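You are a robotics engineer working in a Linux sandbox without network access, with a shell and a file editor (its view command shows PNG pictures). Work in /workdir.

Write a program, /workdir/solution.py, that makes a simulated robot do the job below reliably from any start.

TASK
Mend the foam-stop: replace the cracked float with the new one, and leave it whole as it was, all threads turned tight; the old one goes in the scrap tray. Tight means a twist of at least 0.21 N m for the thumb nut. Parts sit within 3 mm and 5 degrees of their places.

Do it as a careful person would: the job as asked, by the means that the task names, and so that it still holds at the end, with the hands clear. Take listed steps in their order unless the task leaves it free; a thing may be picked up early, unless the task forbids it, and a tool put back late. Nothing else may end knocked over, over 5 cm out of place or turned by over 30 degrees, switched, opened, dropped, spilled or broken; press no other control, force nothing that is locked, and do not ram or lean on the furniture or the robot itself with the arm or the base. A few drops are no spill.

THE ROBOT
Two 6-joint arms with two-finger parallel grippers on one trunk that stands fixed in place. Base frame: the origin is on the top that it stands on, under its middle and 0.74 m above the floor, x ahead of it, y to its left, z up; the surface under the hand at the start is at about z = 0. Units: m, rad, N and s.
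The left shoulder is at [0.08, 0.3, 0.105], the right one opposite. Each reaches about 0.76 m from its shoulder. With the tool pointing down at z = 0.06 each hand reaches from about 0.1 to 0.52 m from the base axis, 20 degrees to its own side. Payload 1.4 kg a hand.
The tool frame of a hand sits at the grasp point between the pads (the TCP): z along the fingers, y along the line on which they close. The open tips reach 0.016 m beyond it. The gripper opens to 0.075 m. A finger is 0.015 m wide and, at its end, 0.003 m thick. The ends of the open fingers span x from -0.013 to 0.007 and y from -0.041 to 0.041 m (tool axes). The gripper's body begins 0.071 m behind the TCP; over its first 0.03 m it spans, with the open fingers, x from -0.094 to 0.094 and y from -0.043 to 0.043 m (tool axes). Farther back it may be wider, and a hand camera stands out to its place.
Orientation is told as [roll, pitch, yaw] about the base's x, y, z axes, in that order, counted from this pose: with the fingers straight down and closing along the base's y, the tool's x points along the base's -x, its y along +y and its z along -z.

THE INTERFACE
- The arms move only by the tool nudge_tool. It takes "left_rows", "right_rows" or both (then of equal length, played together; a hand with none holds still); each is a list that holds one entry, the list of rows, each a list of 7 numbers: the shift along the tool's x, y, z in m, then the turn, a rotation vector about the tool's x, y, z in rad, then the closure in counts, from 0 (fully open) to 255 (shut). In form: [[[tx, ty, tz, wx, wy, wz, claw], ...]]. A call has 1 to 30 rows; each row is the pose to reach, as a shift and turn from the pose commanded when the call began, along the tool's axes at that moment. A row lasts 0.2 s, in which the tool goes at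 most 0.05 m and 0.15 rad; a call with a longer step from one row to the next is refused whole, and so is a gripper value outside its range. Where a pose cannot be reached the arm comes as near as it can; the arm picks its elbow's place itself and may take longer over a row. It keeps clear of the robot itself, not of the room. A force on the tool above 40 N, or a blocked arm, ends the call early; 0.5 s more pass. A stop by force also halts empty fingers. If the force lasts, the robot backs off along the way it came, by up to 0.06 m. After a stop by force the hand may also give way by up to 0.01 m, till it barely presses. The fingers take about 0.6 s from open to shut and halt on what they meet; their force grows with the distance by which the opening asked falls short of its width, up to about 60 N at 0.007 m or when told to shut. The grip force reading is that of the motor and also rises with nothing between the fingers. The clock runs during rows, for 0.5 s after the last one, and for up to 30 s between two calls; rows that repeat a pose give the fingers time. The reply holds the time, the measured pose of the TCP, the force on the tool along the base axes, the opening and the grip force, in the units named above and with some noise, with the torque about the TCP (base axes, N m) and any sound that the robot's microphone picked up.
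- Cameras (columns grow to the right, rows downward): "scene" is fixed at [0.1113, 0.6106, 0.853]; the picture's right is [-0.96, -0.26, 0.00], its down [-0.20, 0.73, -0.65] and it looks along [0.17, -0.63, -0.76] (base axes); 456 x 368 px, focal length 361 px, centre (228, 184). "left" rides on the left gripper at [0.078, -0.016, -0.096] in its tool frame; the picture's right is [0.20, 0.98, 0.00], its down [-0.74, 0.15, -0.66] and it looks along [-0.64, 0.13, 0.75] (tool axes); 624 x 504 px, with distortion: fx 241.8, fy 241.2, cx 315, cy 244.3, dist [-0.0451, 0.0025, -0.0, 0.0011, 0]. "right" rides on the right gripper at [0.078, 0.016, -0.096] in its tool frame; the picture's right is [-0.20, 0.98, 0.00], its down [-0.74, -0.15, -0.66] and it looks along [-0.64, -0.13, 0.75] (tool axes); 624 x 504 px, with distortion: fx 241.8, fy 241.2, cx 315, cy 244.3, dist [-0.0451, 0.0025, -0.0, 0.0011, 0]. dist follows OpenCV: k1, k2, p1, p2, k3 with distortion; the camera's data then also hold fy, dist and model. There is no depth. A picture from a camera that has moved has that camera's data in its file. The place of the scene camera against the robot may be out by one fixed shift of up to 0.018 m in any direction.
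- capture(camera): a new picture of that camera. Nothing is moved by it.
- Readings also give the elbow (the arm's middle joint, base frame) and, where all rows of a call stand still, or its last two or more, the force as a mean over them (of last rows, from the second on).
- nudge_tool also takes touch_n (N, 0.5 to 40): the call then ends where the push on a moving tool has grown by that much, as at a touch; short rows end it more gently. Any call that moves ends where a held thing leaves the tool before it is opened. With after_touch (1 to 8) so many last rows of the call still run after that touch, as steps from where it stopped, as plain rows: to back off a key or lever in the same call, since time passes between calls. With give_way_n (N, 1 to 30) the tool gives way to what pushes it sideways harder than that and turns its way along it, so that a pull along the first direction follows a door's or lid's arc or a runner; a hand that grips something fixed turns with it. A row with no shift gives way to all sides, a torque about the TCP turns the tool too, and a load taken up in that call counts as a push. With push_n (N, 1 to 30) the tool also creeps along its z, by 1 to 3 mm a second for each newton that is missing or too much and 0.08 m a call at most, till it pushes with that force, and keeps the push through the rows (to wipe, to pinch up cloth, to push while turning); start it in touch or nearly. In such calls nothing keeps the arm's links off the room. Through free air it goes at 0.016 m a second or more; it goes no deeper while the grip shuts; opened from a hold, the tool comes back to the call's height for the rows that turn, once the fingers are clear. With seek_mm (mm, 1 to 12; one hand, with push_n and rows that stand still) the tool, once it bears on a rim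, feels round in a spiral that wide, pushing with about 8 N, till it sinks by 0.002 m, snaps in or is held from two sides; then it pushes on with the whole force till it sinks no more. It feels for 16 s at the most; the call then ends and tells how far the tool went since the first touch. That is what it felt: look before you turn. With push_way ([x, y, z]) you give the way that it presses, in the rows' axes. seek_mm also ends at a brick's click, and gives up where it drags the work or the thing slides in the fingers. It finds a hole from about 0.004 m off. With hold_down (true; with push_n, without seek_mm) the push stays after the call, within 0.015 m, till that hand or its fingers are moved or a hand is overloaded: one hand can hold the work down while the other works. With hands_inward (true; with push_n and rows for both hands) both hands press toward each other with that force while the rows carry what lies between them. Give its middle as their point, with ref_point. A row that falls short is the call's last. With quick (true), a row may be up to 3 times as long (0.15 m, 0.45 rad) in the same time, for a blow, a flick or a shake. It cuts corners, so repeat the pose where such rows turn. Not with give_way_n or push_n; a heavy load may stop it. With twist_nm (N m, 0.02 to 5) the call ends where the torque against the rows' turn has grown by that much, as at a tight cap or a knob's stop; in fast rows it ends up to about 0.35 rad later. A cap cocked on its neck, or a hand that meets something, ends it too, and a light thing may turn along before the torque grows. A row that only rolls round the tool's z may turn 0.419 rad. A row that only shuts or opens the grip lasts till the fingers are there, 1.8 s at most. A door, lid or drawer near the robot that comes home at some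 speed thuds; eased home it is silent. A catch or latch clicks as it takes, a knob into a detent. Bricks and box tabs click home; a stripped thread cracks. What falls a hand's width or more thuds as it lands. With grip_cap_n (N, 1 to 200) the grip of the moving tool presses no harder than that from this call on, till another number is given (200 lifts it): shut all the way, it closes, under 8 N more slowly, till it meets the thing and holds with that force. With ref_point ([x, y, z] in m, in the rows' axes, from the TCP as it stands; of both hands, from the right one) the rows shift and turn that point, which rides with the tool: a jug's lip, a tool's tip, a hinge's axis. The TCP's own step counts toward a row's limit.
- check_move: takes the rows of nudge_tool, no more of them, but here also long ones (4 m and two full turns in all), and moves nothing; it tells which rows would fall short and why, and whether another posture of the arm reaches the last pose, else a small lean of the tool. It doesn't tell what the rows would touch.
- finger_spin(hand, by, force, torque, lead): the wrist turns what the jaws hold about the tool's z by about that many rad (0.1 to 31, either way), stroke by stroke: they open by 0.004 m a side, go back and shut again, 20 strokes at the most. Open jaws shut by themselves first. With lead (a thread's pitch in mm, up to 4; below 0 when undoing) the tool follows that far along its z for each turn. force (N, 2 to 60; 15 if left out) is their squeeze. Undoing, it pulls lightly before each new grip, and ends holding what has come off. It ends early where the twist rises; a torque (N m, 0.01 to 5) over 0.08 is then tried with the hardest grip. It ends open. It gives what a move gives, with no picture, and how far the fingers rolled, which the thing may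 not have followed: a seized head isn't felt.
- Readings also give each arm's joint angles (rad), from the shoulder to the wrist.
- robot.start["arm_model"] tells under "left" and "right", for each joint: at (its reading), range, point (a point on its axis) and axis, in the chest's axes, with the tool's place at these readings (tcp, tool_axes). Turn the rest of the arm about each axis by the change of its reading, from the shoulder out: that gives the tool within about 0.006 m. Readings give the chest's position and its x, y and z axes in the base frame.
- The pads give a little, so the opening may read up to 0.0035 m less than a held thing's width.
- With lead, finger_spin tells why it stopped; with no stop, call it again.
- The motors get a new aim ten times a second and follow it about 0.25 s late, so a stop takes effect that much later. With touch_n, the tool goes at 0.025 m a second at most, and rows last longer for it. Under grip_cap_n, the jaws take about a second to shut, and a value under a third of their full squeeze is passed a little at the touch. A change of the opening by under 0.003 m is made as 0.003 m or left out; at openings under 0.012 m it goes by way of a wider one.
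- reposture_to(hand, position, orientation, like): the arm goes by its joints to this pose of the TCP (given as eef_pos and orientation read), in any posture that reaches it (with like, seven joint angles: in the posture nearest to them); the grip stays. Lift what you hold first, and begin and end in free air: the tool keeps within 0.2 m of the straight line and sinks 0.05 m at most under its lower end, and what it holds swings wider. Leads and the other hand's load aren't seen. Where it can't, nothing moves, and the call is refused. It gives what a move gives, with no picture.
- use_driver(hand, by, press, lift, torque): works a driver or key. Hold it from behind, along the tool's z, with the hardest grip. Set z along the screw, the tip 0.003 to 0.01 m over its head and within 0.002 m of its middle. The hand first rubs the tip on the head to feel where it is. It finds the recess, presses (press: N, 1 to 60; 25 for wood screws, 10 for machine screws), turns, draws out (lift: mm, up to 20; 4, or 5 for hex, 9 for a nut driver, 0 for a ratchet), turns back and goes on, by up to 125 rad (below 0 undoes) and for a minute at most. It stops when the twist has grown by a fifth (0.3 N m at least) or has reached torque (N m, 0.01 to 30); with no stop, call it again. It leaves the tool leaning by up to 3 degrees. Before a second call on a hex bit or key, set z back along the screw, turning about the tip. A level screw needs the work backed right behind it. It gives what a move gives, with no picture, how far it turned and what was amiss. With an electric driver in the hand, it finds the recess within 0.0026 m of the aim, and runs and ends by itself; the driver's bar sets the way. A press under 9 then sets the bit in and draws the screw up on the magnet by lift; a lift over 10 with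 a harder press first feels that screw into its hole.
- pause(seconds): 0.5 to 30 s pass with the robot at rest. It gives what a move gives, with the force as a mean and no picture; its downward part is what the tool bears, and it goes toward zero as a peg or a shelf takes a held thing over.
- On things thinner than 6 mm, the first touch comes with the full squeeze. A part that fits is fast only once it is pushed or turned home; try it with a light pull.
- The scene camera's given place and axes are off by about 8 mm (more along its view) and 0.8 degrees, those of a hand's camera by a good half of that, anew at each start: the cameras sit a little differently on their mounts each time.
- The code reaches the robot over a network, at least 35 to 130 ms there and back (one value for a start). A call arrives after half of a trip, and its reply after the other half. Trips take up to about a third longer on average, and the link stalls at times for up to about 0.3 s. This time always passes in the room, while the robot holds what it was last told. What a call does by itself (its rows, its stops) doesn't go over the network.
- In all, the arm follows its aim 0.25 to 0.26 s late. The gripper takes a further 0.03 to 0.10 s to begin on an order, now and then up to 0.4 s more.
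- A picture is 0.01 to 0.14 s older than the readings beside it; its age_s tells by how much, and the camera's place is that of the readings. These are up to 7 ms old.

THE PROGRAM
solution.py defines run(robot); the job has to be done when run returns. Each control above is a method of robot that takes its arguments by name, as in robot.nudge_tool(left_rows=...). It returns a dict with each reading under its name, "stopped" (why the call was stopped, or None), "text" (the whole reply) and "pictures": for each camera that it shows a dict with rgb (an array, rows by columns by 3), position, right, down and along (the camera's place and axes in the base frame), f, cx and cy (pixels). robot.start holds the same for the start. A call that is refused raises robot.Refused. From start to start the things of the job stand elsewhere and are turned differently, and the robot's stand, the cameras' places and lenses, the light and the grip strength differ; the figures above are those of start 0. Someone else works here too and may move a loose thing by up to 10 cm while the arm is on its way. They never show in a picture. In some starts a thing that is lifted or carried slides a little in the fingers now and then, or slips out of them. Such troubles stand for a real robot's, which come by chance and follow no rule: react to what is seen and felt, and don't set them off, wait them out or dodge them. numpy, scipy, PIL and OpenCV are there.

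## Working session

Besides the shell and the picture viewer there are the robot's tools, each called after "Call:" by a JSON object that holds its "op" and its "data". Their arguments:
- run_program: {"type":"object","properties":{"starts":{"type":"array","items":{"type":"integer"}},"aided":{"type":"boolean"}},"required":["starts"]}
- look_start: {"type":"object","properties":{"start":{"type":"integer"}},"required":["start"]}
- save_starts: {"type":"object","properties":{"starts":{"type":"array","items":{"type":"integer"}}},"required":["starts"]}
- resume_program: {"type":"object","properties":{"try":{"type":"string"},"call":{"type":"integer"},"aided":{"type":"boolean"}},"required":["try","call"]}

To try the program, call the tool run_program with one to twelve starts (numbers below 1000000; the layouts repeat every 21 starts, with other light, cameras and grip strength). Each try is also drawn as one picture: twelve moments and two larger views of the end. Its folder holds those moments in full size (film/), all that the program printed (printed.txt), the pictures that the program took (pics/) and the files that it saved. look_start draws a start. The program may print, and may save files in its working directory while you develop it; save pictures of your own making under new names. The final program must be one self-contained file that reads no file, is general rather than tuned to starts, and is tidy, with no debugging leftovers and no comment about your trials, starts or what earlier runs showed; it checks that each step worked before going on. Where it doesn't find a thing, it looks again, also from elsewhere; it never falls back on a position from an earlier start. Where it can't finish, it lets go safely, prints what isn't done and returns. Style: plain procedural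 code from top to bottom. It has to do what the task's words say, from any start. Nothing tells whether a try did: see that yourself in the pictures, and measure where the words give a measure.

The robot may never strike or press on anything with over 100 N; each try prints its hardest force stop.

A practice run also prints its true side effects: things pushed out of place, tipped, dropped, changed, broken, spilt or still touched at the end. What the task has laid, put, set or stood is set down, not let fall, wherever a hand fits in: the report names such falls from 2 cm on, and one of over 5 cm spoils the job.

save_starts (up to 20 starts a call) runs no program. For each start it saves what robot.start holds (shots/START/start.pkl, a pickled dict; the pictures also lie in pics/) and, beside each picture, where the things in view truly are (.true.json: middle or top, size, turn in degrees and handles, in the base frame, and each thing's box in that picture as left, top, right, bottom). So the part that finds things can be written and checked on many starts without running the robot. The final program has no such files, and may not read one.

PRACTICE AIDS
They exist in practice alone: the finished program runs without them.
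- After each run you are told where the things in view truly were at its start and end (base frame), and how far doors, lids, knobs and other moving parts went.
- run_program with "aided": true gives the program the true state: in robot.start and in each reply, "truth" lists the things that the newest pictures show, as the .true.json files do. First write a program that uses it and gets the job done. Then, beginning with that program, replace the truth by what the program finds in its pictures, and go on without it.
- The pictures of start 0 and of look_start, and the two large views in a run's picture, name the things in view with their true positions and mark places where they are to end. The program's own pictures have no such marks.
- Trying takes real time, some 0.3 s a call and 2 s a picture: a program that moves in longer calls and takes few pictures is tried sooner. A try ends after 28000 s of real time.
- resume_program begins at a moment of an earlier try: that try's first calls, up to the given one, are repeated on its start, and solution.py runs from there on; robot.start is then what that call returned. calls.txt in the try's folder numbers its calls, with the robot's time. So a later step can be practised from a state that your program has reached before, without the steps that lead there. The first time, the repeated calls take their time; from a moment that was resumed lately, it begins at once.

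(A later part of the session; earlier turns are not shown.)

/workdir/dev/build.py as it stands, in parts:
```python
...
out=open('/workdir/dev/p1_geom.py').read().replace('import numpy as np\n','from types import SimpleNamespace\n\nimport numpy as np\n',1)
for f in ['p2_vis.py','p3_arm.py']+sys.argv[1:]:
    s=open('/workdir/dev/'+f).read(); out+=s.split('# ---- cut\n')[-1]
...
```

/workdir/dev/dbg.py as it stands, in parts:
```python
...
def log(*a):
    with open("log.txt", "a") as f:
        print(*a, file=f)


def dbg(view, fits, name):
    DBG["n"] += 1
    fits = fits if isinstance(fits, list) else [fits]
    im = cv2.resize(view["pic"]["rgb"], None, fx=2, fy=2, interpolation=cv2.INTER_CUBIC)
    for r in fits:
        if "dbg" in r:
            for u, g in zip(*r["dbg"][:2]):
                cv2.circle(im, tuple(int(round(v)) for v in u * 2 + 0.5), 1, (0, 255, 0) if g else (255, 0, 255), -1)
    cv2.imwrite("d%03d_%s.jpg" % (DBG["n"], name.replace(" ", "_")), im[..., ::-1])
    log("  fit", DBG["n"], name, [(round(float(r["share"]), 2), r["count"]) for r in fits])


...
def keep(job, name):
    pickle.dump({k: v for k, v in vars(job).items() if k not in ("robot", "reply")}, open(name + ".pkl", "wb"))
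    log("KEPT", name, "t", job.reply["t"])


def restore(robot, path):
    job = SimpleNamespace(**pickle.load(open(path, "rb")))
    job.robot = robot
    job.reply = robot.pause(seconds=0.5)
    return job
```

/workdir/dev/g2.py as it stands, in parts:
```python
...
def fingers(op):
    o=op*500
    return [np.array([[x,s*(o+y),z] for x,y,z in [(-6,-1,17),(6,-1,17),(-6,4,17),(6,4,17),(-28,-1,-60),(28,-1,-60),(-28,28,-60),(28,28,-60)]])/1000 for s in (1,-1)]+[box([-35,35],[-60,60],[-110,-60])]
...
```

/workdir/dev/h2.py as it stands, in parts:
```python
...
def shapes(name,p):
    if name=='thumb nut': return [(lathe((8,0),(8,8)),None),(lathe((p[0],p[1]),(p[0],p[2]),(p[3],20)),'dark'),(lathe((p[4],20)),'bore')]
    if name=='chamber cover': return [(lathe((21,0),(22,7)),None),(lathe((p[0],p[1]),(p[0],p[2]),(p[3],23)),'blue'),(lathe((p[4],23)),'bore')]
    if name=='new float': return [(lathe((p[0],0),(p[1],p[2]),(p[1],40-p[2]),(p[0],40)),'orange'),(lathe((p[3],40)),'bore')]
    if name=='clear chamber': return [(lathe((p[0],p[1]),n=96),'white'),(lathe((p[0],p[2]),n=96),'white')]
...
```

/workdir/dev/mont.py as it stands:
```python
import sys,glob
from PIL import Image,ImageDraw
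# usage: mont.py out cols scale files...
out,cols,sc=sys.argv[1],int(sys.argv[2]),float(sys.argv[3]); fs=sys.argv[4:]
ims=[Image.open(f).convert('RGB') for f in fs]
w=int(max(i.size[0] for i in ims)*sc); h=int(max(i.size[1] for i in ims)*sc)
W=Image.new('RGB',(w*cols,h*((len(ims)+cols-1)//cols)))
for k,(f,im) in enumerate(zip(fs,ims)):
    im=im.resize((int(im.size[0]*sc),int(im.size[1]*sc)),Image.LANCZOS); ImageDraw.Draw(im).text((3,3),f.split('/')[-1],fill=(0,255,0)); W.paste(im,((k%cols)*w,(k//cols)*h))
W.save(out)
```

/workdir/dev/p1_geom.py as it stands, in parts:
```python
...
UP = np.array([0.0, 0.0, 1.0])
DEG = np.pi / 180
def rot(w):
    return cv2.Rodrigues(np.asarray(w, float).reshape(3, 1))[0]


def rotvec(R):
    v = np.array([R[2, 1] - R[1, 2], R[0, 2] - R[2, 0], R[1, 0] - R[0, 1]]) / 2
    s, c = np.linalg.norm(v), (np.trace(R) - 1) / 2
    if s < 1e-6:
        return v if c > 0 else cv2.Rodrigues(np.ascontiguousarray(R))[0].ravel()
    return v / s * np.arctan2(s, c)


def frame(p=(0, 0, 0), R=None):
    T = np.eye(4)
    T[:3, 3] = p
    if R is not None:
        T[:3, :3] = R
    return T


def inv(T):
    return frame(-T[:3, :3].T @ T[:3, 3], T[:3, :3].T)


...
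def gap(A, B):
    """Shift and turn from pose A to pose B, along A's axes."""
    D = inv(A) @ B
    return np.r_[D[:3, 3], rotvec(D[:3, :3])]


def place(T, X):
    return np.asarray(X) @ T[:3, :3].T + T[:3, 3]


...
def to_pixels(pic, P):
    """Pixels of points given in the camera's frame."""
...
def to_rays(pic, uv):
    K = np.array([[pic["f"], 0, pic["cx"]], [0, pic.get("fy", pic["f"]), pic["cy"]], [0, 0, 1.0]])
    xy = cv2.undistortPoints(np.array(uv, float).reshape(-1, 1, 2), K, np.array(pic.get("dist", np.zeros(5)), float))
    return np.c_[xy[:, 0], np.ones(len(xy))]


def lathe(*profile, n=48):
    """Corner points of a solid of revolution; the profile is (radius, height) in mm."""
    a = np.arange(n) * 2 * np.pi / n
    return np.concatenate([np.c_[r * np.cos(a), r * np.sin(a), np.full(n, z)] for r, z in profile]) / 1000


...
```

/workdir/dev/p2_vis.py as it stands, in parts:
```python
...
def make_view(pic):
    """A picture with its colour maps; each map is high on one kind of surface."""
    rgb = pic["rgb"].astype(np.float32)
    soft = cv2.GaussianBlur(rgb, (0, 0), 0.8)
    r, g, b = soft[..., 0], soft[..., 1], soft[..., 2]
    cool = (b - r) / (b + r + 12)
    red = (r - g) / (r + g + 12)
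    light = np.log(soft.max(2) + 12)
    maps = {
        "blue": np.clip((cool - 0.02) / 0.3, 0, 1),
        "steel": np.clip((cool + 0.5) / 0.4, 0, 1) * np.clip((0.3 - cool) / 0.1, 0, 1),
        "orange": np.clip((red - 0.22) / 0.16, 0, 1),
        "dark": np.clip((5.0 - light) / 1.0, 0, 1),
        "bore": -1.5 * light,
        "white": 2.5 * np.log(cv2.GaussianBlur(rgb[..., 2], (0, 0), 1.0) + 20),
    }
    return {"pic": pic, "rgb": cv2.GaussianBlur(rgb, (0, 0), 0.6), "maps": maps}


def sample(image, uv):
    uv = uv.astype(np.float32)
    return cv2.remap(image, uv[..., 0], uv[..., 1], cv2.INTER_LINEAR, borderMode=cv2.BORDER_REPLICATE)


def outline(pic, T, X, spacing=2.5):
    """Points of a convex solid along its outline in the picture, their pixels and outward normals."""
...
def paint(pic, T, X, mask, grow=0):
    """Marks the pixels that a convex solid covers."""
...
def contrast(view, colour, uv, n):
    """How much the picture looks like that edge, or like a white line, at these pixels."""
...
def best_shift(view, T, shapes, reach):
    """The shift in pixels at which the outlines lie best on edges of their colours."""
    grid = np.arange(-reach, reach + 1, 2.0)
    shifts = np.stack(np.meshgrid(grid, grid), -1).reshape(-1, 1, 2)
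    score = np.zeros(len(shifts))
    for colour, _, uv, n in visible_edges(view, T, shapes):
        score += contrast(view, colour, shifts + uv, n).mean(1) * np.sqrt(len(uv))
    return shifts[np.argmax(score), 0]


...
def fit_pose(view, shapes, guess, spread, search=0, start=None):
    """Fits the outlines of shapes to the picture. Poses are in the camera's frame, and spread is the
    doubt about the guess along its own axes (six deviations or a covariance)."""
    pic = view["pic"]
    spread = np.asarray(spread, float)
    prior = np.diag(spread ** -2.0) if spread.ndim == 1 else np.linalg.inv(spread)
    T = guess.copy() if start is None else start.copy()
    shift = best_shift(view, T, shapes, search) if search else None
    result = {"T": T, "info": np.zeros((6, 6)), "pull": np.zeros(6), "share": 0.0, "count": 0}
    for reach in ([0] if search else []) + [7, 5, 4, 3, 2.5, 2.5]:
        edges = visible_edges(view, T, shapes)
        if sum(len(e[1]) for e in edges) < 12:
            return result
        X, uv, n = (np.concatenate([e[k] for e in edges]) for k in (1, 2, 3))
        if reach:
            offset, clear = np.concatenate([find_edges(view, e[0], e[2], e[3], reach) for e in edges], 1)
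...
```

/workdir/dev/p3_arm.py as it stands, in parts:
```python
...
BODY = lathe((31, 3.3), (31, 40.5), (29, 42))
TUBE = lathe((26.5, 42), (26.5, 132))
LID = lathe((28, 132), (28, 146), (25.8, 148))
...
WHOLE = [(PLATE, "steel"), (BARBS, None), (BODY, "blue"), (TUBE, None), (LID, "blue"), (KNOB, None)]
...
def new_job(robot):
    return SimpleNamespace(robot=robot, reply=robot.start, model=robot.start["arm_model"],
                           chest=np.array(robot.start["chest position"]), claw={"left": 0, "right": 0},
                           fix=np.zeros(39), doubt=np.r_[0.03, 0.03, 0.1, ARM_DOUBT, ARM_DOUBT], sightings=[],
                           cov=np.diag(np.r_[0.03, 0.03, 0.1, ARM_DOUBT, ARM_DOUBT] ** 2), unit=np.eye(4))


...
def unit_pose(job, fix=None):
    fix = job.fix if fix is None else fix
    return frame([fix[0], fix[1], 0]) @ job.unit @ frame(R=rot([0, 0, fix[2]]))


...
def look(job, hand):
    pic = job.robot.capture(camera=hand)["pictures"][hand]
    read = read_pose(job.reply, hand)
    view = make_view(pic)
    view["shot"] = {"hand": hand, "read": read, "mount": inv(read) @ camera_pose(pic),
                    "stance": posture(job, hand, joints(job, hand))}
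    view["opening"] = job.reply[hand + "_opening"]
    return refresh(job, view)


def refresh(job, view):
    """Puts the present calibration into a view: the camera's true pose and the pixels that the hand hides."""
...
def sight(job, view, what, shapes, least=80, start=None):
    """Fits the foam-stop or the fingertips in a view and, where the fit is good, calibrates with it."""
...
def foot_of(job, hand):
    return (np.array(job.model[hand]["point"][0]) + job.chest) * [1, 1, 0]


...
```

```bash
cd /workdir; cat runs/010_start0/log.txt | cut -c1-150; cat runs/010_start0/printed.txt | tail
```

```text
t=469 back right [ 296.15 -153.07  165.29] tilt 0.8 y_z -0.3 open 0.044 grip 0.1 F [-0.1, -0.5, -0.5] M [-0.01, -0.02, 0.01] None
t=471 shut right [ 295.96 -153.08  164.79] tilt 0.9 y_z -0.4 open 0.0311 grip 34.5 F [1.5, 0.3, -1.3] M [0.02, 0.06, -0.04] None
cmd 0.020 q 0.003 M [0.08, 0.11, 0.08] F [0.1, -0.9, 0.4] [-86.0] 0.0311 None [] ["right joints allow a turn about the tool's z of"]
cmd 0.040 q 0.012 M [0.13, 0.29, 0.07] F [0.5, -1.1, -0.2] [-86.0] 0.0311 None [] ["right joints allow a turn about the tool's z of"]
cmd 0.060 q 0.026 M [0.09, 0.27, 0.12] F [0.8, -0.8, -1.2] [-87.0] 0.0311 None [] ["right joints allow a turn about the tool's z of"]
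cmd 0.080 q 0.040 M [0.15, 0.32, 0.05] F [0.5, -1.0, -0.7] [-88.0] 0.0311 None [] ["right joints allow a turn about the tool's z of"]
cmd 0.100 q 0.061 M [0.15, 0.3, 0.12] F [1.3, -1.3, 0.2] [-89.0] 0.0311 None [] ["right joints allow a turn about the tool's z of"]
cmd 0.120 q 0.077 M [0.16, 0.43, 0.09] F [1.9, -0.7, -0.3] [-90.0] 0.0311 None [] ["right joints allow a turn about the tool's z of"]
cmd 0.140 q 0.096 M [0.11, 0.38, 0.08] F [1.4, -0.7, 0.4] [-92.0] 0.0311 None [] ["right joints allow a turn about the tool's z of"]
cmd 0.160 q 0.110 M [0.07, 0.27, 0.09] F [0.7, -1.4, -0.3] [-93.0] 0.0311 None [] ["right joints allow a turn about the tool's z of"]
cmd 0.180 q 0.131 M [0.18, 0.28, 0.12] F [2.1, -2.0, 0.9] [-94.0] 0.0311 None [] ["right joints allow a turn about the tool's z of"]
cmd 0.200 q 0.148 M [0.02, 0.11, 0.11] F [0.5, -0.7, 0.0] [-95.0] 0.0311 None [] ["right joints allow a turn about the tool's z of"]
cmd 0.220 q 0.164 M [0.21, 0.28, 0.12] F [1.3, -0.7, 1.7] [-96.0] 0.0311 None [] ["right joints allow a turn about the tool's z of"]
cmd 0.240 q 0.181 M [-0.05, -0.06, 0.17] F [0.1, -0.7, -0.5] [-97.0] 0.0311 None [] ["right joints allow a turn about the tool's z of"]
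cmd 0.260 q 0.195 M [0.24, 0.32, 0.13] F [1.2, -0.9, 0.0] [-98.0] 0.0311 None [] ["right joints allow a turn about the tool's z of"]
cmd 0.280 q 0.213 M [0.01, 0.05, 0.09] F [1.3, -0.7, 0.3] [-99.0] 0.0311 None [] ["right joints allow a turn about the tool's z of"]
cmd 0.300 q 0.232 M [0.18, 0.27, 0.11] F [1.7, -2.1, 0.4] [-100.0] 0.0311 None [] ["right joints allow a turn about the tool's z of"]
cmd 0.320 q 0.248 M [0.23, 0.36, 0.14] F [1.6, -1.1, -0.1] [-101.0] 0.0311 None [] ["right joints allow a turn about the tool's z of"]
cmd 0.340 q 0.262 M [0.21, 0.28, 0.1] F [1.1, -1.6, 0.0] [-102.0] 0.0311 None [] ["right joints allow a turn about the tool's z of"]
cmd 0.360 q 0.279 M [0.17, 0.31, 0.2] F [1.9, -1.2, 0.0] [-103.0] 0.0311 None [] ["right joints allow a turn about the tool's z of"]
cmd 0.380 q 0.293 M [0.18, 0.23, 0.18] F [0.9, -1.2, 0.2] [-104.0] 0.0311 None [] ["right joints allow a turn about the tool's z of"]
cmd 0.400 q 0.316 M [0.16, 0.12, 0.14] F [1.0, -2.5, -0.1] [-105.0] 0.0311 None [] ["right joints allow a turn about the tool's z of"]
cmd 0.420 q 0.330 M [-0.11, -0.08, 0.21] F [0.1, -0.3, -0.7] [-106.0] 0.0311 None [] ["right joints allow a turn about the tool's z of"]
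cmd 0.440 q 0.351 M [0.1, 0.08, 0.12] F [0.7, -1.3, -0.4] [-108.0] 0.0311 None [] ["right joints allow a turn about the tool's z of"]
cmd 0.460 q 0.373 M [-0.01, -0.01, 0.1] F [0.2, -1.1, -0.6] [-109.0] 0.0311 None [] ["right joints allow a turn about the tool's z of"]
cmd 0.480 q 0.389 M [0.05, 0.04, 0.13] F [0.8, -1.4, 0.4] [-110.0] 0.0311 None [] ["right joints allow a turn about the tool's z of"]
cmd 0.500 q 0.406 M [0.3, 0.24, 0.1] F [1.4, -1.8, -0.8] [-111.0] 0.0311 None [] ["right joints allow a turn about the tool's z of"]
cmd 0.520 q 0.415 M [0.08, 0.08, 0.17] F [0.1, -0.8, -0.4] [-112.0] 0.0311 None [] ["right joints allow a turn about the tool's z of"]
cmd 0.540 q 0.431 M [-0.01, 0.02, 0.19] F [0.8, -0.8, 0.1] [-113.0] 0.0311 None [] ["right joints allow a turn about the tool's z of"]
cmd 0.560 q 0.454 M [0.12, 0.06, 0.15] F [-0.4, -2.2, 1.5] [-114.0] 0.0311 None [] ["right joints allow a turn about the tool's z of"]
cmd 0.580 q 0.461 M [-0.1, -0.03, 0.28] F [0.0, -0.8, 0.1] [-115.0] 0.0311 None [] ["right joints allow a turn about the tool's z of"]
cmd 0.600 q 0.494 M [0.1, 0.07, 0.13] F [0.0, -1.2, 0.6] [-117.0] 0.0311 None [] ["right joints allow a turn about the tool's z of"]
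LOOSEN
cmd 0.580 q 0.492 M [0.02, -0.01, 0.09] F [0.2, -1.0, 0.2] [-117.0] 0.0311 None [] ["right joints allow a turn about the tool's z of"]
cmd 0.560 q 0.490 M [-0.01, 0.0, -0.03] F [1.1, -0.2, 0.3] [-117.0] 0.0311 None [] ["right joints allow a turn about the tool's z of"]
cmd 0.540 q 0.488 M [-0.08, -0.07, -0.07] F [-0.1, -0.3, 0.2] [-117.0] 0.0311 None [] ["right joints allow a turn about the tool's z of"]
cmd 0.520 q 0.485 M [-0.01, -0.06, -0.16] F [0.1, 0.1, 0.2] [-116.0] 0.0311 None [] ["right joints allow a turn about the tool's z of"]
cmd 0.500 q 0.475 M [0.04, -0.04, -0.18] F [-1.3, 0.2, -0.1] [-116.0] 0.0311 None [] ["right joints allow a turn about the tool's z of"]
cmd 0.480 q 0.459 M [-0.06, -0.08, -0.25] F [-0.2, 1.1, -0.4] [-115.0] 0.0311 None [] ["right joints allow a turn about the tool's z of"]
cmd 0.460 q 0.441 M [-0.08, -0.09, -0.19] F [-2.0, 0.4, 0.0] [-114.0] 0.0311 None [] ["right joints allow a turn about the tool's z of"]
cmd 0.440 q 0.422 M [-0.1, 0.02, -0.21] F [-0.4, 0.8, -0.6] [-113.0] 0.0311 None [] ["right joints allow a turn about the tool's z of"]
cmd 0.420 q 0.403 M [-0.16, -0.22, -0.19] F [-0.9, 0.2, -0.6] [-111.0] 0.0311 None [] ["right joints allow a turn about the tool's z of"]
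cmd 0.400 q 0.382 M [-0.02, -0.11, -0.16] F [-0.3, 0.5, -0.1] [-110.0] 0.0311 None [] ["right joints allow a turn about the tool's z of"]
cmd 0.380 q 0.363 M [-0.09, -0.11, -0.15] F [-0.8, 0.3, -0.1] [-109.0] 0.0311 None [] ["right joints allow a turn about the tool's z of"]
cmd 0.360 q 0.347 M [-0.06, -0.16, -0.15] F [-1.2, 0.3, -0.7] [-108.0] 0.0311 None [] ["right joints allow a turn about the tool's z of"]
cmd 0.340 q 0.328 M [-0.1, -0.19, -0.14] F [-0.9, 1.2, 0.9] [-106.0] 0.0311 None [] ["right joints allow a turn about the tool's z of"]
cmd 0.320 q 0.309 M [-0.08, -0.2, -0.1] F [-1.6, 0.2, -0.4] [-105.0] 0.0311 None [] ["right joints allow a turn about the tool's z of"]
cmd 0.300 q 0.291 M [-0.12, -0.17, -0.11] F [-1.4, 0.1, -0.6] [-104.0] 0.0311 None [] ["right joints allow a turn about the tool's z of"]
cmd 0.280 q 0.272 M [-0.09, -0.22, -0.12] F [-1.1, 0.9, -0.1] [-103.0] 0.0311 None [] ["right joints allow a turn about the tool's z of"]
cmd 0.260 q 0.253 M [-0.1, -0.18, -0.08] F [-0.1, 0.1, -0.5] [-101.0] 0.0311 None [] ["right joints allow a turn about the tool's z of"]
cmd 0.240 q 0.230 M [0.1, 0.12, -0.14] F [-0.3, 0.5, 0.3] [-100.0] 0.0311 None [] ["right joints allow a turn about the tool's z of"]
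cmd 0.220 q 0.216 M [-0.08, -0.14, -0.09] F [0.0, 0.1, -0.2] [-99.0] 0.0311 None [] ["right joints allow a turn about the tool's z of"]
cmd 0.200 q 0.204 M [-0.11, -0.2, -0.1] F [-1.0, 0.6, 0.1] [-98.0] 0.0311 None [] ["right joints allow a turn about the tool's z of"]
cmd 0.180 q 0.176 M [0.04, 0.08, -0.12] F [0.2, -0.3, 0.1] [-96.0] 0.0311 None [] ["right joints allow a turn about the tool's z of"]
cmd 0.160 q 0.166 M [-0.04, -0.17, -0.11] F [-1.1, 1.6, 0.3] [-96.0] 0.0311 None [] ["right joints allow a turn about the tool's z of"]
TIGHTEN
cmd 0.190 q 0.166 M [0.03, 0.06, -0.02] F [-0.3, 0.2, 0.2] [-96.0] 0.0308 None [] ["right joints allow a turn about the tool's z of"]
cmd 0.220 q 0.169 M [0.1, 0.11, 0.05] F [0.7, -0.1, -1.1] [-96.0] 0.0308 None [] ["right joints allow a turn about the tool's z of"]
cmd 0.250 q 0.188 M [0.28, 0.36, 0.11] F [1.2, -1.3, -0.6] [-97.0] 0.0308 None [] ["right joints allow a turn about the tool's z of"]
cmd 0.280 q 0.211 M [0.24, 0.36, 0.11] F [2.1, -1.6, 0.2] [-99.0] 0.0308 None [] ["right joints allow a turn about the tool's z of"]
cmd 0.310 q 0.234 M [0.3, 0.37, 0.12] F [1.9, -1.2, 0.6] [-100.0] 0.0308 None [] ["right joints allow a turn about the tool's z of"]
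cmd 0.340 q 0.263 M [0.21, 0.29, 0.11] F [1.7, -0.7, -1.4] [-102.0] 0.0308 None [] ["right joints allow a turn about the tool's z of"]
cmd 0.370 q 0.283 M [0.3, 0.34, 0.13] F [1.4, -1.7, 0.5] [-103.0] 0.0308 None [] ["right joints allow a turn about the tool's z of"]
cmd 0.400 q 0.309 M [0.37, 0.38, 0.15] F [1.6, -2.4, -0.4] [-105.0] 0.0308 None [] ["right joints allow a turn about the tool's z of"]
cmd 0.430 q 0.331 M [0.36, 0.35, 0.2] F [0.8, -2.1, -0.3] [-106.0] 0.0308 None [] ["right joints allow a turn about the tool's z of"]
cmd 0.460 q 0.352 M [0.22, 0.25, 0.19] F [1.7, -2.4, 0.7] [-108.0] 0.0308 None [] ["right joints allow a turn about the tool's z of"]
cmd 0.490 q 0.380 M [0.29, 0.23, 0.24] F [1.4, -2.2, -0.7] [-110.0] 0.0308 None [] ["right joints allow a turn about the tool's z of"]
cmd 0.520 q 0.403 M [0.17, 0.17, 0.27] F [0.2, -0.9, -0.8] [-111.0] 0.0308 None [] ["right joints allow a turn about the tool's z of"]
cmd 0.550 q 0.429 M [0.29, 0.12, 0.22] F [1.1, -2.4, 0.7] [-113.0] 0.0308 None [] ["right joints allow a turn about the tool's z of"]
cmd 0.580 q 0.454 M [0.39, 0.24, 0.32] F [1.2, -2.5, 0.5] [-114.0] 0.0308 None [] ["right joints allow a turn about the tool's z of"]
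cmd 0.610 q 0.473 M [0.39, 0.22, 0.29] F [0.1, -2.5, 0.9] [-116.0] 0.0308 None [] ["right joints allow a turn about the tool's z of"]
cmd 0.640 q 0.497 M [0.41, 0.23, 0.33] F [0.6, -2.2, 0.4] [-117.0] 0.0308 None [] ["right joints allow a turn about the tool's z of"]
cmd 0.670 q 0.523 M [0.25, 0.16, 0.33] F [0.1, -1.8, 0.1] [-119.0] 0.0308 None [] ["right joints allow a turn about the tool's z of"]
cmd 0.700 q 0.546 M [0.28, 0.19, 0.36] F [0.7, -1.6, -0.1] [-120.0] 0.0308 None [] ["right joints allow a turn about the tool's z of"]
cmd 0.730 q 0.569 M [0.08, 0.04, 0.41] F [0.3, -0.8, 0.0] [-122.0] 0.0308 None [] ["right joints allow a turn about the tool's z of"]
cmd 0.760 q 0.595 M [0.24, 0.13, 0.38] F [0.8, -2.2, -0.6] [-123.0] 0.0308 None [] ["right joints allow a turn about the tool's z of"]
cmd 0.790 q 0.616 M [0.36, 0.15, 0.44] F [0.3, -2.3, -0.2] [-125.0] 0.0308 None [] ["right joints allow a turn about the tool's z of"]
cmd 0.820 q 0.642 M [0.27, 0.08, 0.4] F [1.4, -1.8, 0.2] [-126.0] 0.0308 None [] ["right joints allow a turn about the tool's z of"]
cmd 0.850 q 0.665 M [0.54, 0.23, 0.47] F [1.6, -2.3, -0.2] [-128.0] 0.0308 None [] ["right joints allow a turn about the tool's z of"]
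cmd 0.880 q 0.691 M [0.5, 0.1, 0.45] F [0.5, -3.1, -0.6] [-129.0] 0.0308 None [] ["right joints allow a turn about the tool's z of"]
cmd 0.910 q 0.715 M [0.36, 0.16, 0.51] F [0.4, -2.0, -0.1] [-131.0] 0.0308 None [] ["right joints allow a turn about the tool's z of"]
cmd 0.940 q 0.736 M [0.47, 0.09, 0.54] F [0.1, -1.6, 0.3] [-132.0] 0.0308 None [] ["right joints allow a turn about the tool's z of"]
cmd 0.970 q 0.764 M [0.34, 0.09, 0.57] F [0.3, -1.4, 0.4] [-133.0] 0.0308 None [] ["right joints allow a turn about the tool's z of"]
cmd 1.000 q 0.785 M [0.44, 0.07, 0.57] F [0.4, -1.5, 0.2] [-134.0] 0.0308 None [] ["right joints allow a turn about the tool's z of"]
cmd 1.030 q 0.822 M [0.31, 0.11, 0.46] F [0.4, -1.2, -0.1] [-135.0] 0.0308 None [] ["right joints allow a turn about the tool's z of"]
cmd 1.060 q 0.853 M [0.5, 0.25, 0.3] F [2.5, -0.1, 0.1] [-135.0] 0.0305 None [] ["right joints allow a turn about the tool's z of"]
cmd 1.090 q 0.874 M [0.53, 0.22, 0.47] F [1.3, -2.4, -0.1] [-135.0] 0.0305 None [] ["right joints allow a turn about the tool's z of"]
cmd 1.120 q 0.920 M [0.05, 0.06, 0.35] F [0.9, 0.4, 0.7] [-136.0] 0.0305 None [] ["right joints allow a turn about the tool's z of"]
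cmd 1.150 q 0.942 M [0.13, -0.05, 0.41] F [0.0, -0.8, 0.9] [-136.0] 0.0302 None [] ["right joints allow a turn about the tool's z of"]
cmd 1.180 q 0.979 M [0.61, 0.07, 0.18] F [-0.2, -2.6, -0.1] [-138.0] 0.0302 None [] ["right joints allow a turn about the tool's z of"]
cmd 1.210 q 1.010 M [0.51, 0.06, 0.24] F [-0.5, -2.3, 0.4] [-140.0] 0.0302 None [] ["right joints allow a turn about the tool's z of"]
cmd 1.240 q 1.019 M [0.53, 0.03, 0.32] F [-1.2, -1.5, 0.3] [-140.0] 0.0302 None [] ["right joints allow a turn about the tool's z of"]
cmd 1.270 q 1.037 M [0.55, 0.06, 0.45] F [-0.2, -2.1, 0.9] [-140.0] 0.0302 None [] ["right joints allow a turn about the tool's z of"]
cmd 1.300 q 1.056 M [0.51, -0.09, 0.56] F [-0.1, -1.4, -0.4] [-141.0] 0.0302 None [] ["right joints allow a turn about the tool's z of"]
cmd 1.330 q 1.078 M [0.31, -0.07, 0.6] F [-0.3, -2.1, 0.8] [-141.0] 0.0302 None [] ["right joints allow a turn about the tool's z of"]
cmd 1.360 q 1.099 M [0.03, 0.23, 0.7] F [1.6, -0.2, -0.2] [-142.0] 0.0302 None [] ["right joints allow a turn about the tool's z of"]
cmd 1.390 q 1.124 M [-0.12, 0.21, 0.71] F [0.8, -0.7, 1.4] [-143.0] 0.0302 None [] ["right joints allow a turn about the tool's z of"]
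cmd 1.420 q 1.143 M [0.49, -0.28, 0.7] F [-1.6, -1.3, 0.7] [-144.0] 0.0302 None [] ["right joints allow a turn about the tool's z of"]
cmd 1.450 q 1.162 M [0.61, -0.23, 0.69] F [-0.5, -2.1, -0.2] [-145.0] 0.0302 None [] ["right joints allow a turn about the tool's z of"]
cmd 1.480 q 1.190 M [0.57, -0.29, 0.77] F [-1.4, -2.9, 0.1] [-146.0] 0.0302 None [] ["right joints allow a turn about the tool's z of"]
cmd 1.510 q 1.220 M [0.69, -0.39, 0.69] F [-1.6, -2.9, -0.5] [-148.0] 0.0302 None [] ["right joints allow a turn about the tool's z of"]
     TEXT []
```

```bash
cd /workdir/dev
sed -i 's/"orange": np.clip((red - 0.22) \/ 0.16, 0, 1),/"red": np.clip((red - 0.22) \/ 0.16, 0, 1),\n        "dull": np.clip((0.5 - red) \/ 0.2, 0, 1),/' p2_vis.py
python3 - <<'EOF'
s=open('p2_vis.py').read()
s=s.replace('''"maps": maps}''','''"maps": maps, "hue": np.dstack([cool, red])}''')
s=s.replace('''    """The shift in pixels at which the outlines lie best on edges of their colours."""''','''    """The shift in pixels at which the outlines lie best on edges of their colours, and its score."""''')
s=s.replace("    return shifts[np.argmax(score), 0]\n","    return shifts[np.argmax(score), 0], score.max()\n")
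s=s.replace("shift = best_shift(view, T, shapes, search) if search else None","shift = best_shift(view, T, shapes, search)[0] if search else None")
s+='''

def blobs(view, colour, least):
    """Outlines and areas of the patches of one colour, the largest first."""
    mask = ((view["maps"][colour] > 0.55) & (view["hidden"] == 0)).astype(np.uint8)
    mask = cv2.morphologyEx(mask, cv2.MORPH_OPEN, np.ones((3, 3), np.uint8))
    hulls = [cv2.convexHull(c) for c in cv2.findContours(mask, cv2.RETR_EXTERNAL, cv2.CHAIN_APPROX_SIMPLE)[0]]
    found = [(h[:, 0].astype(float), cv2.contourArea(h)) for h in hulls]
    return sorted((b for b in found if b[1] >= least), key=lambda b: -b[1])


def middle(hull):
    m = cv2.moments(hull.astype(np.float32))
    return np.array([m["m10"], m["m01"]]) / m["m00"]


def at_height(view, uv, z):
    """Where the rays through these pixels reach height z; rays that never do end far away."""
    eye, rays = view["camera"][:3, 3], to_rays(view["pic"], uv) @ view["camera"][:3, :3].T
    return eye + rays * ((eye[2] - z) / np.maximum(-rays[:, 2], 1e-3))[:, None]


def pixels_of(view, P):
    return to_pixels(view["pic"], place(inv(view["camera"]), P))


def seen_area(view, T, X):
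    uv = outline(view["pic"], inv(view["camera"]) @ T, X, 4)[1]
    return cv2.contourArea(uv.astype(np.float32)) if len(uv) > 2 else 0.0


def in_sight(view, uv):
    h, w = view["hidden"].shape
    inside = (uv[..., 0] > 2) & (uv[..., 0] < w - 3) & (uv[..., 1] > 2) & (uv[..., 1] < h - 3)
    u, v = np.clip(uv[..., 0], 0, w - 1).astype(int), np.clip(uv[..., 1], 0, h - 1).astype(int)
    return inside & (view["hidden"][v, u] == 0)
'''
open('p2_vis.py','w').write(s)
s=open('p3_arm.py').read()
s=s.replace('''unit=np.eye(4))''','''unit=np.eye(4),
                           held={"left": None, "right": None}, parts=new_parts(), views=[], done=[])''')
s=s.replace('''    return refresh(job, view)


def refresh''','''    job.views = job.views[-9:] + [view]
    return refresh(job, view)


def refresh''')
open('p3_arm.py','w').write(s)
s=open('dbg.py').read()
s=s.replace('''if k not in ("robot", "reply")}''','''if k not in ("robot", "reply", "views")}''').replace("    job.robot = robot\n","    job.robot, job.views = robot, []\n")
open('dbg.py','w').write(s)
EOF
cat > p4_parts.py <<'EOF'
from p3_arm import *
# ---- cut

ROD_TOP = 0.162
PAD = np.array([0.0, 0.0, 0.005])
TRAY = np.concatenate([lathe((7, 0), (9, 30), n=16) + [x, y, 0] for x in (-0.056, 0.056) for y in (-0.041, 0.041)])


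def new_parts():
    """The loose parts, each with its origin under its middle. seat is its height on the foam-stop, grip the
    height on it at which the pads take it, tilt the lean of the hand and width the opening that holds it."""
    def part(name, shapes, radius, height, seat, grip, tilt, width):
        return SimpleNamespace(name=name, shapes=shapes, body=lathe((radius, 0), (radius, height), n=24),
                               radius=radius / 1000, height=height / 1000, seat=seat / 1000, grip=grip / 1000,
                               tilt=tilt * DEG, width=width / 1000, at=None, mounted=name != "new float")
    barrel = lathe((12.5, 0), (16.5, 5), (16.5, 35), (12.5, 40))
    nut = [(lathe((15.6, 8), (15.6, 19), (15, 20)), "dark"), (lathe((3.3, 20)), "bore")]
    cover = [(lathe((28, 7), (28, 21), (25.8, 23)), "blue"), (lathe((3.5, 23)), "bore")]
    rings = [(lathe((26.7, 12), n=96), "white"), (lathe((26.7, 78), n=96), "white")]
    return [part("thumb nut", nut, 16, 20, 148, 15.5, 9, 31),
            part("cover", cover, 28, 23, 125, 16.5, 15, 55.2),
            part("chamber", rings, 26.5, 90, 42, 75, 25, 51.8),
            part("old float", [(barrel, "dull")], 16.5, 40, 50, 29, 45, 32.2),
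            part("new float", [(barrel, "red"), (lathe((4.5, 40)), "bore")], 16.5, 40, 50, 31, 30, 32)]


def unit_shapes(job):
    """The foam-stop as it now stands."""
    nut, cover, chamber = job.parts[:3]
    return WHOLE[:3 + chamber.mounted + cover.mounted + nut.mounted]


def reach_of(job, hand, p):
    return np.linalg.norm((np.asarray(p) - foot_of(job, hand))[:2])


def guess_unit(job, view):
    """The best pose for the foam-stop in a picture of a hand that isn't calibrated yet, or None."""
    to_camera, best = inv(view["camera"]), None
    for hull, area in blobs(view, "blue", 150)[:6]:
        guesses = []
        for z in np.arange(0.112, 0.17, 0.007):
            lid = at_height(view, middle(hull), z)[0]
            T = frame(lid - 0.14 * UP)
            if reach_of(job, "right", lid) < 0.45 and 0.5 < area / (seen_area(view, T, LID) + 1) < 1.5:
                guesses.append((best_shift(view, to_camera @ T, WHOLE[2:], 10)[1], T))
        if not guesses:
            continue
        spread = [0.02, 0.02, 0.02, 0.05, 0.05, 0.03]
        T = fit_pose(view, WHOLE[2:], to_camera @ max(guesses, key=lambda g: g[0])[1], spread, 10)["T"]
        turned = [T @ frame(R=rot([0, 0, a])) for a in np.arange(-90, 90, 6) * DEG]
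        for T in sorted(turned, key=lambda T: -best_shift(view, T, [WHOLE[0], (BODY, None), (TUBE, None), (LID, None)], 6)[1])[:3]:
            fit = fit_pose(view, WHOLE, T, [0.02, 0.02, 0.02, 0.05, 0.05, 0.08], 6)
            if fit["share"] > 0.6 and fit["count"] >= 100 and (best is None or fit["count"] > best["count"]):
                best = fit
    dbg(view, best or {}, "guess unit")
    return None if best is None else best["T"]


def fit_standing(view, part, p, doubt, search):
    """Where a part stands that is expected near p, and how much of its outline shows that; or None."""
    spread = [doubt, doubt, 0.001, 0.01, 0.01, 1e-4]
    fit = fit_pose(view, part.shapes, inv(view["camera"]) @ frame(p), spread, search)
    dbg(view, fit, part.name)
    found = (view["camera"] @ fit["T"])[:3, 3]
    if fit["share"] > 0.6 and fit["count"] >= 25 and abs(found[2] - p[2]) < 0.004:
        return found
    return None


def ring_spots(view, part, near, radius):
    """The places round near at which the chamber's white rings show best."""
    grid = np.arange(-radius, radius, 0.002)
    spots = np.stack(np.meshgrid(grid + near[0], grid + near[1]), -1).reshape(-1, 1, 2)
    eye = view["camera"][:2, 3] - spots
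    a = np.arctan2(eye[..., 1], eye[..., 0]) + np.linspace(-1.2, 1.2, 14)
    scores = []
    for X, _ in part.shapes:
        uv = pixels_of(view, np.dstack([spots + part.radius * np.dstack([np.cos(a), np.sin(a)]), 0 * a + X[0, 2]]))
        t = np.gradient(uv, axis=1)
        n = t[..., ::-1] * [1, -1] / (np.linalg.norm(t, axis=2, keepdims=True) + 1e-9)
        scores.append((np.minimum(contrast(view, "white", uv, n), 0.3) * in_sight(view, uv)).mean(1))
    score, found = np.sum(scores, 0) + np.min(scores, 0), []
    while len(found) < 3 and score.max() > 0.1:
        found.append(np.r_[spots[np.argmax(score), 0], 0])
        score[np.linalg.norm(spots[:, 0] - found[-1][:2], axis=1) < 0.02] = 0
    return found


def without_unit(job, view):
    """The view with the foam-stop and whatever the hand holds marked as hidden."""
    hidden, hand = view["hidden"].copy(), view["shot"]["hand"]
    for X, _ in unit_shapes(job)[2:]:
        paint(view["pic"], inv(view["camera"]) @ unit_pose(job), X, hidden, 4)
    if job.held[hand]:
        paint(view["pic"], view["tool"] @ job.held[hand][1], job.held[hand][0].body, hidden, 4)
    return dict(view, hidden=hidden)


def spot_part(job, view, part):
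    """Where a picture shows a part standing on the table, or None."""
    view = without_unit(job, refresh(job, view))
    X, colour = part.shapes[0]
    if colour == "white":
        guesses = ring_spots(view, part, part.at, 0.15)
    else:
        z = X[:, 2].mean()
        guesses = [(at_height(view, middle(hull), z)[0] - z * UP, area) for hull, area in blobs(view, colour, 80)]
        guesses = [p for p, area in guesses if 0.55 < area / (seen_area(view, frame(p), X) + 1) < 1.45]
    for p in guesses:
        if 0.09 < reach_of(job, "right", p) < 0.52:
            found = fit_standing(view, part, p, 0.008, 6)
            if found is not None:
                return found
    return None


def spot_tray(job, view):
    """The scrap tray's middle as a picture shows it, or None."""
    view = without_unit(job, refresh(job, view))
    for hull, area in blobs(view, "red", 800):
        centre, _, angle = cv2.minAreaRect(at_height(view, hull, 0.02)[:, :2].astype(np.float32))
        p = np.r_[centre, 0]
        if reach_of(job, "left", p) > 0.6 or not 0.4 < area / (seen_area(view, frame(p), TRAY) + 1) < 1.6:
            continue
        fits = [fit_pose(view, [(TRAY, "red")], inv(view["camera"]) @ frame(p, rot([0, 0, (angle + a) * DEG])),
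                         [0.02, 0.02, 0.003, 0.02, 0.02, 0.3], 12) for a in (0, 90, 30, 60, 120, 150)]
        fit = max(fits, key=lambda f: f["count"])
        dbg(view, fit, "tray")
        if fit["share"] > 0.5 and fit["count"] >= 40:
            return (view["camera"] @ fit["T"])[:3, 3] * [1, 1, 0]
    return None


def is_bare(job, view, p, radius):
    """Whether the table shows nothing but its own colour round p."""
    view = without_unit(job, view)
    grid = np.linspace(-1, 1, 21)
    disc = np.array([[x, y, 0] for x in grid for y in grid if x * x + y * y <= 1])
    wide, near = pixels_of(view, p + 0.15 * disc), pixels_of(view, p + radius * disc)
    wide, near = wide[in_sight(view, wide)], near[in_sight(view, near)]
    if len(near) < 0.4 * len(disc):
        return False
    wood = np.median(sample(view["hue"], wide[None])[0], 0)
    odd = (np.abs(sample(view["hue"], near[None])[0] - wood) > [0.2, 0.12]).any(1)
    log("     bare", p * 1000, len(near), odd.mean(), wood)
    return odd.mean() < 0.03


def see_held(job, hand, view):
    """Fits the held part in the hand's picture and notes how it lies in the fingers."""
    part, G = job.held[hand]
    fit = fit_pose(view, part.shapes, view["tool"] @ G, [0.002, 0.0005, 0.002, 0.01, 0.04, 1e-4], 8)
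    dbg(view, fit, "held " + part.name)
    log("     in hand shift", gap(G, inv(view["tool"]) @ fit["T"]) * [1e3, 1e3, 1e3, 57.3, 57.3, 57.3])
    if fit["share"] < 0.5 or fit["count"] < 25:
        return False
    job.held[hand] = (part, inv(view["tool"]) @ fit["T"])
    return True


def see_unit(job, view):
    """The foam-stop's pose as this very picture shows it, or None."""
    held = job.held[view["shot"]["hand"]]
    if held:
        paint(view["pic"], view["tool"] @ held[1], held[0].body, view["hidden"], 4)
    fit = sight(job, view, "unit", unit_shapes(job), least=60)
    refresh(job, view)
    return view["camera"] @ fit["T"] if fit else None
EOF
cat > h3.py <<'EOF'
import pickle,sys,time,builtins,os
from types import SimpleNamespace
import p3_arm,p4_parts
from p4_parts import *
os.makedirs('/tmp/d',exist_ok=True); os.system('rm -f /tmp/d/*'); os.chdir('/tmp/d')
exec(open('/workdir/dev/dbg.py').read())
for m in (p3_arm,p4_parts): m.dbg=dbg; m.log=log; m.SimpleNamespace=SimpleNamespace; m.new_parts=new_parts
class R:
    def capture(s,camera): return {'pictures':{camera:s.pic}}
if __name__=='__main__':
  for st in (0,1,10):
    start,L=pickle.load(open(f'/workdir/runs/003_start{st}/log.pkl','rb'))
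    r=R(); r.start=start
    for cam,reading,pic in L:
        if cam!='right': continue
        job=new_job(r); job.reply=reading; r.pic=pic; v=look(job,'right'); t=time.time(); T=guess_unit(job,v)
        print(st,np.array(reading['right_eef_pos']),None if T is None else ((v['camera']@T)[:3,3]*1000,rotvec((v['camera']@T)[:3,:3])/DEG),'%.1fs'%(time.time()-t))
  for st in range(20):
    r=R(); r.start=pickle.load(open(f'/workdir/shots/{st}/start.pkl','rb')); job=new_job(r); job.unit=frame([.295,-.152,0]); r.pic=r.start['pictures']['left']
    import json,glob
    tr=[t['centre'] for f in glob.glob(f'/workdir/shots/{st}/**/*.true.json',recursive=True) for t in json.load(open(f)) if t['name']=='scrap tray' and 'centre' in t][0]
    p=spot_tray(job,look(job,'left')); print(st,'tray',tr,None if p is None else (p-tr)*1000)
EOF
python3 h3.py; grep tray /tmp/d/log.txt
```

```text
0 [ 0.3 -0.3  0.2] (array([ 295.85, -154.45,   -4.07]), array([-0.77,  0.53, -0.21])) 0.5s
0 [ 0.3  -0.15  0.22] (array([ 296.32, -150.59,   -1.42]), array([-0.16,  0.29,  0.4 ])) 0.3s
0 [ 0.29 -0.15  0.19] (array([ 296.09, -150.37,   -2.19]), array([-0.24,  0.37,  0.51])) 0.3s
0 [ 0.3  -0.15  0.19] (array([ 296.97, -153.33,   -1.76]), array([-0.43,  0.39,  0.21])) 0.2s
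0 [ 0.3  -0.15  0.19] (array([ 295.69, -150.1 ,   -1.94]), array([-0.32,  0.05,  0.52])) 0.3s
0 [ 0.29 -0.15  0.19] (array([ 294.79, -151.02,   -1.71]), array([-0.3 , -0.32,  0.43])) 0.5s
0 [ 0.29 -0.15  0.19] (array([ 296.92, -151.42,   -2.42]), array([-0.24,  0.34,  0.26])) 0.3s
0 [ 0.3  -0.15  0.25] (array([ 297.37, -152.8 ,   -0.73]), array([-0.51,  0.08, -0.41])) 0.3s
0 [ 0.3  -0.15  0.22] (array([ 297.21, -151.96,   -1.56]), array([-0.24,  0.26,  0.19])) 0.3s
0 [ 0.25 -0.18  0.2 ] (array([ 296.97, -151.2 ,   -0.25]), array([-0.09,  0.11,  0.12])) 0.2sTraceback (most recent call last):
  File "/workdir/dev/h3.py", line 16, in <module>
    job=new_job(r); job.reply=reading; r.pic=pic; v=look(job,'right'); t=time.time(); T=guess_unit(job,v)
                                                                                        ~~~~~~~~~~^^^^^^^
  File "/workdir/dev/p4_parts.py", line 56, in guess_unit
    dbg(view, best or {}, "guess unit")
    ~~~^^^^^^^^^^^^^^^^^^^^^^^^^^^^^^^^
  File "<string>", line 20, in dbg
KeyError: 'share'
```

```bash
cd /workdir/dev; sed -i 's/for r in fits\])$/for r in fits if r])/' dbg.py; python3 h3.py; grep tray /tmp/d/log.txt
```

```text
0 [ 0.3 -0.3  0.2] (array([ 295.85, -154.45,   -4.07]), array([-0.77,  0.53, -0.21])) 0.5s
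0 [ 0.3  -0.15  0.22] (array([ 296.32, -150.59,   -1.42]), array([-0.16,  0.29,  0.4 ])) 0.3s
0 [ 0.29 -0.15  0.19] (array([ 296.09, -150.37,   -2.19]), array([-0.24,  0.37,  0.51])) 0.3s
0 [ 0.3  -0.15  0.19] (array([ 296.97, -153.33,   -1.76]), array([-0.43,  0.39,  0.21])) 0.2s
0 [ 0.3  -0.15  0.19] (array([ 295.69, -150.1 ,   -1.94]), array([-0.32,  0.05,  0.52])) 0.3s
0 [ 0.29 -0.15  0.19] (array([ 294.79, -151.02,   -1.71]), array([-0.3 , -0.32,  0.43])) 0.5s
0 [ 0.29 -0.15  0.19] (array([ 296.92, -151.42,   -2.42]), array([-0.24,  0.34,  0.26])) 0.3s
0 [ 0.3  -0.15  0.25] (array([ 297.37, -152.8 ,   -0.73]), array([-0.51,  0.08, -0.41])) 0.3s
0 [ 0.3  -0.15  0.22] (array([ 297.21, -151.96,   -1.56]), array([-0.24,  0.26,  0.19])) 0.4s
0 [ 0.25 -0.18  0.2 ] (array([ 296.97, -151.2 ,   -0.25]), array([-0.09,  0.11,  0.12])) 0.2s
0 [ 0.24 -0.18  0.15] None 0.3s
0 [ 0.24 -0.18  0.11] None 0.3s
0 [ 0.24 -0.18  0.15] None 0.2s
0 [ 0.25 -0.18  0.15] None 0.4s
0 [ 0.24 -0.18  0.15] None 0.3s
0 [ 0.24 -0.18  0.2 ] (array([ 296.48, -151.15,    0.78]), array([ 0.25,  0.03, -0.08])) 0.2s
0 [ 0.21 -0.13  0.2 ] (array([ 297.  , -150.04,    0.51]), array([-0.14,  0.14,  0.26])) 0.2s
0 [ 0.21 -0.07  0.15] None 0.1s
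0 [ 0.21 -0.06  0.08] None 0.0s
0 [ 0.2  -0.07  0.2 ] (array([ 297.74, -149.72,    1.36]), array([-0.  ,  0.03,  0.05])) 0.2s
0 [ 0.3  -0.15  0.22] (array([ 297.03, -151.77,   -1.74]), array([-0.22,  0.32,  0.25])) 0.3s
0 [ 0.29 -0.15  0.22] (array([ 296.39, -151.23,   -1.67]), array([-0.29,  0.18,  0.31])) 0.3s
0 [ 0.3  -0.15  0.22] None 0.3s
0 [ 0.36 -0.25  0.2 ] (array([ 295.19, -153.05,   -3.89]), array([-0.76,  0.48,  0.2 ])) 0.2s
0 [ 0.36 -0.25  0.12] None 0.2s
0 [ 0.36 -0.25  0.12] None 0.0s
0 [ 0.36 -0.25  0.2 ] (array([ 295.07, -152.87,   -3.86]), array([-0.76,  0.41,  0.15])) 0.2s
0 [ 0.3  -0.15  0.22] (array([ 297.07, -151.98,   -1.36]), array([-0.22,  0.25,  0.22])) 0.3s
1 [ 0.3 -0.3  0.2] None 0.2s
1 [ 0.3  -0.1   0.22] (array([288.65, -80.34,  -1.36]), array([ 3.8 ,  1.57, -2.53])) 0.3s
1 [ 0.3  -0.1   0.19] (array([288.91, -83.71,  -3.35]), array([ 3.48,  1.35, -2.93])) 0.3s
1 [ 0.29 -0.1   0.19] (array([291.43, -84.53,  -1.2 ]), array([ 3.33,  1.17, -3.26])) 0.2s
1 [ 0.3  -0.1   0.19] (array([288.21, -85.16,  -3.7 ]), array([ 3.32,  1.07, -3.1 ])) 0.4s
1 [ 0.29 -0.1   0.19] (array([288.7 , -86.11,  -3.29]), array([ 3.64,  0.91, -3.03])) 0.4s
1 [ 0.29 -0.1   0.19] (array([289.78, -84.88,  -3.62]), array([ 3.46,  1.34, -3.3 ])) 0.4s
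1 [ 0.3  -0.1   0.25] (array([288.53, -78.54,   0.39]), array([ 4.03,  1.66, -2.48])) 0.3s
1 [ 0.29 -0.1   0.22] (array([289.36, -81.58,  -1.64]), array([ 3.76,  1.66, -2.72])) 0.3s
1 [ 0.26 -0.13  0.2 ] None 0.5s
1 [ 0.25 -0.14  0.15] None 0.3s
1 [ 0.25 -0.14  0.11] (array([290.39, -86.41,   3.27]), array([ 3.72,  1.65, -2.04])) 0.2s
1 [ 0.25 -0.14  0.15] None 0.5s
1 [ 0.25 -0.14  0.15] None 0.3s
1 [ 0.25 -0.14  0.15] (array([289.73, -85.26,   6.16]), array([ 4.03,  1.53, -1.48])) 0.2s
1 [ 0.25 -0.14  0.2 ] None 0.6s
1 [ 0.21 -0.09  0.2 ] None 0.6s
1 [ 0.19 -0.03  0.15] None 0.0s
1 [ 0.2  -0.03  0.08] None 0.0s
1 [ 0.19 -0.03  0.2 ] (array([279.11, -86.33,  -7.81]), array([ 3.5 ,  2.78, -2.9 ])) 0.5s
1 [ 0.3  -0.1   0.22] (array([289.17, -81.64,  -1.61]), array([ 3.75,  1.61, -2.85])) 0.3s
1 [ 0.29 -0.1   0.22] (array([288.42, -82.4 ,  -1.71]), array([ 3.47,  1.57, -3.04])) 0.3s
1 [ 0.29 -0.1   0.22] (array([297.19, -81.11,  -0.32]), array([ 3.65, -1.57, -3.86])) 0.3s
1 [ 0.37 -0.19  0.2 ] (array([298.68, -83.65,   2.3 ]), array([ 3.24,  0.36, -2.64])) 0.3s
1 [ 0.37 -0.19  0.12] None 0.0s
1 [ 0.37 -0.19  0.12] None 0.0s
1 [ 0.37 -0.19  0.2 ] (array([298.75, -83.53,   2.2 ]), array([ 3.16,  0.32, -2.66])) 0.3s
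1 [ 0.3  -0.1   0.22] (array([288.95, -80.89,  -1.19]), array([ 3.77,  1.54, -2.61])) 0.3s
10 [ 0.3 -0.3  0.2] None 0.1s
10 [ 0.24 -0.15  0.22] (array([ 253.68, -159.98,   -6.33]), array([-1.64, -1.09,  0.96])) 0.3s
10 [ 0.24 -0.15  0.19] (array([ 252.3 , -160.41,   -6.52]), array([-1.52, -0.8 ,  1.25])) 0.2s
10 [ 0.25 -0.15  0.19] (array([ 248.37, -161.52,   -7.97]), array([-2.11, -0.5 ,  1.23])) 0.3s
10 [ 0.24 -0.15  0.19] (array([ 254.75, -157.19,   -5.22]), array([-1.24, -1.14,  1.58])) 0.3s
10 [ 0.25 -0.15  0.19] (array([ 255.52, -153.96,   -4.12]), array([-1.06, -1.11,  1.6 ])) 0.3s
10 [ 0.24 -0.15  0.19] (array([ 252.26, -160.15,   -6.25]), array([-1.48, -0.86,  1.25])) 0.2s
10 [ 0.24 -0.15  0.25] (array([ 256.86, -161.1 ,   -6.92]), array([-1.62, -1.39, -0.53])) 0.3s
10 [ 0.25 -0.15  0.22] (array([ 254.56, -161.05,   -6.93]), array([-1.64, -1.  ,  0.78])) 0.3s
10 [ 0.2  -0.18  0.2 ] (array([ 254.27, -159.07,   -6.05]), array([-1.56, -1.12,  0.43])) 0.3s
10 [ 0.2  -0.19  0.15] None 0.2s
10 [ 0.2  -0.19  0.11] None 0.3s
10 [ 0.2  -0.19  0.15] None 0.2s
10 [ 0.2  -0.19  0.15] None 0.2s
10 [ 0.2  -0.19  0.15] (array([ 253.88, -158.56,   -7.99]), array([-1.65, -1.06, -0.34])) 0.3s
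10 [ 0.2  -0.19  0.2 ] (array([ 255.18, -159.72,   -7.88]), array([-1.47, -0.99, -0.37])) 0.3s
10 [ 0.16 -0.14  0.2 ] (array([ 256.3 , -156.35,   -2.21]), array([-1.31, -1.62,  0.93])) 0.2s
10 [ 0.14 -0.08  0.15] None 0.0s
10 [ 0.15 -0.07  0.08] None 0.0s
10 [ 0.15 -0.08  0.2 ] (array([ 259.02, -155.62,    0.08]), array([-1.28, -1.82,  0.9 ])) 0.2s
10 [ 0.24 -0.15  0.22] (array([ 254.43, -160.96,   -6.56]), array([-1.59, -1.  ,  0.82])) 0.3s
10 [ 0.25 -0.15  0.22] (array([ 255.18, -158.51,   -7.69]), array([-1.31, -1.03,  0.78])) 0.3s
10 [ 0.24 -0.15  0.22] None 0.3s
10 [ 0.32 -0.25  0.2 ] None 0.3s
10 [ 0.32 -0.24  0.12] None 0.2s
10 [ 0.32 -0.25  0.12] None 0.0s
10 [ 0.32 -0.25  0.2 ] None 0.3s
10 [ 0.25 -0.15  0.22] (array([ 253.54, -160.18,   -6.57]), array([-1.59, -1.03,  1.  ])) 0.3sTraceback (most recent call last):
  File "/workdir/dev/h3.py", line 21, in <module>
    tr=[t['centre'] for f in glob.glob(f'/workdir/shots/{st}/**/*.true.json',recursive=True) for t in json.load(open(f)) if t['name']=='scrap tray' and 'centre' in t][0]
                                                                                                                            ~^^^^^^^^
TypeError: string indices must be integers, not 'str'
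```

```bash
cd /workdir; python3 - <<'EOF'
import glob,json
f=glob.glob('shots/0/**/*.true.json',recursive=True)[0]; d=json.load(open(f)); print(f,type(d),list(d)[:5])
EOF
cd /tmp/d; python3 /workdir/dev/mont.py /tmp/m.png 4 0.37 d011* d014* d023* d029* d038* d041* d044* d045* d057* d067* d079* d080*
```

```text
shots/0/pics/000_scene.true.json <class 'dict'> ['time_s', 'things']
```

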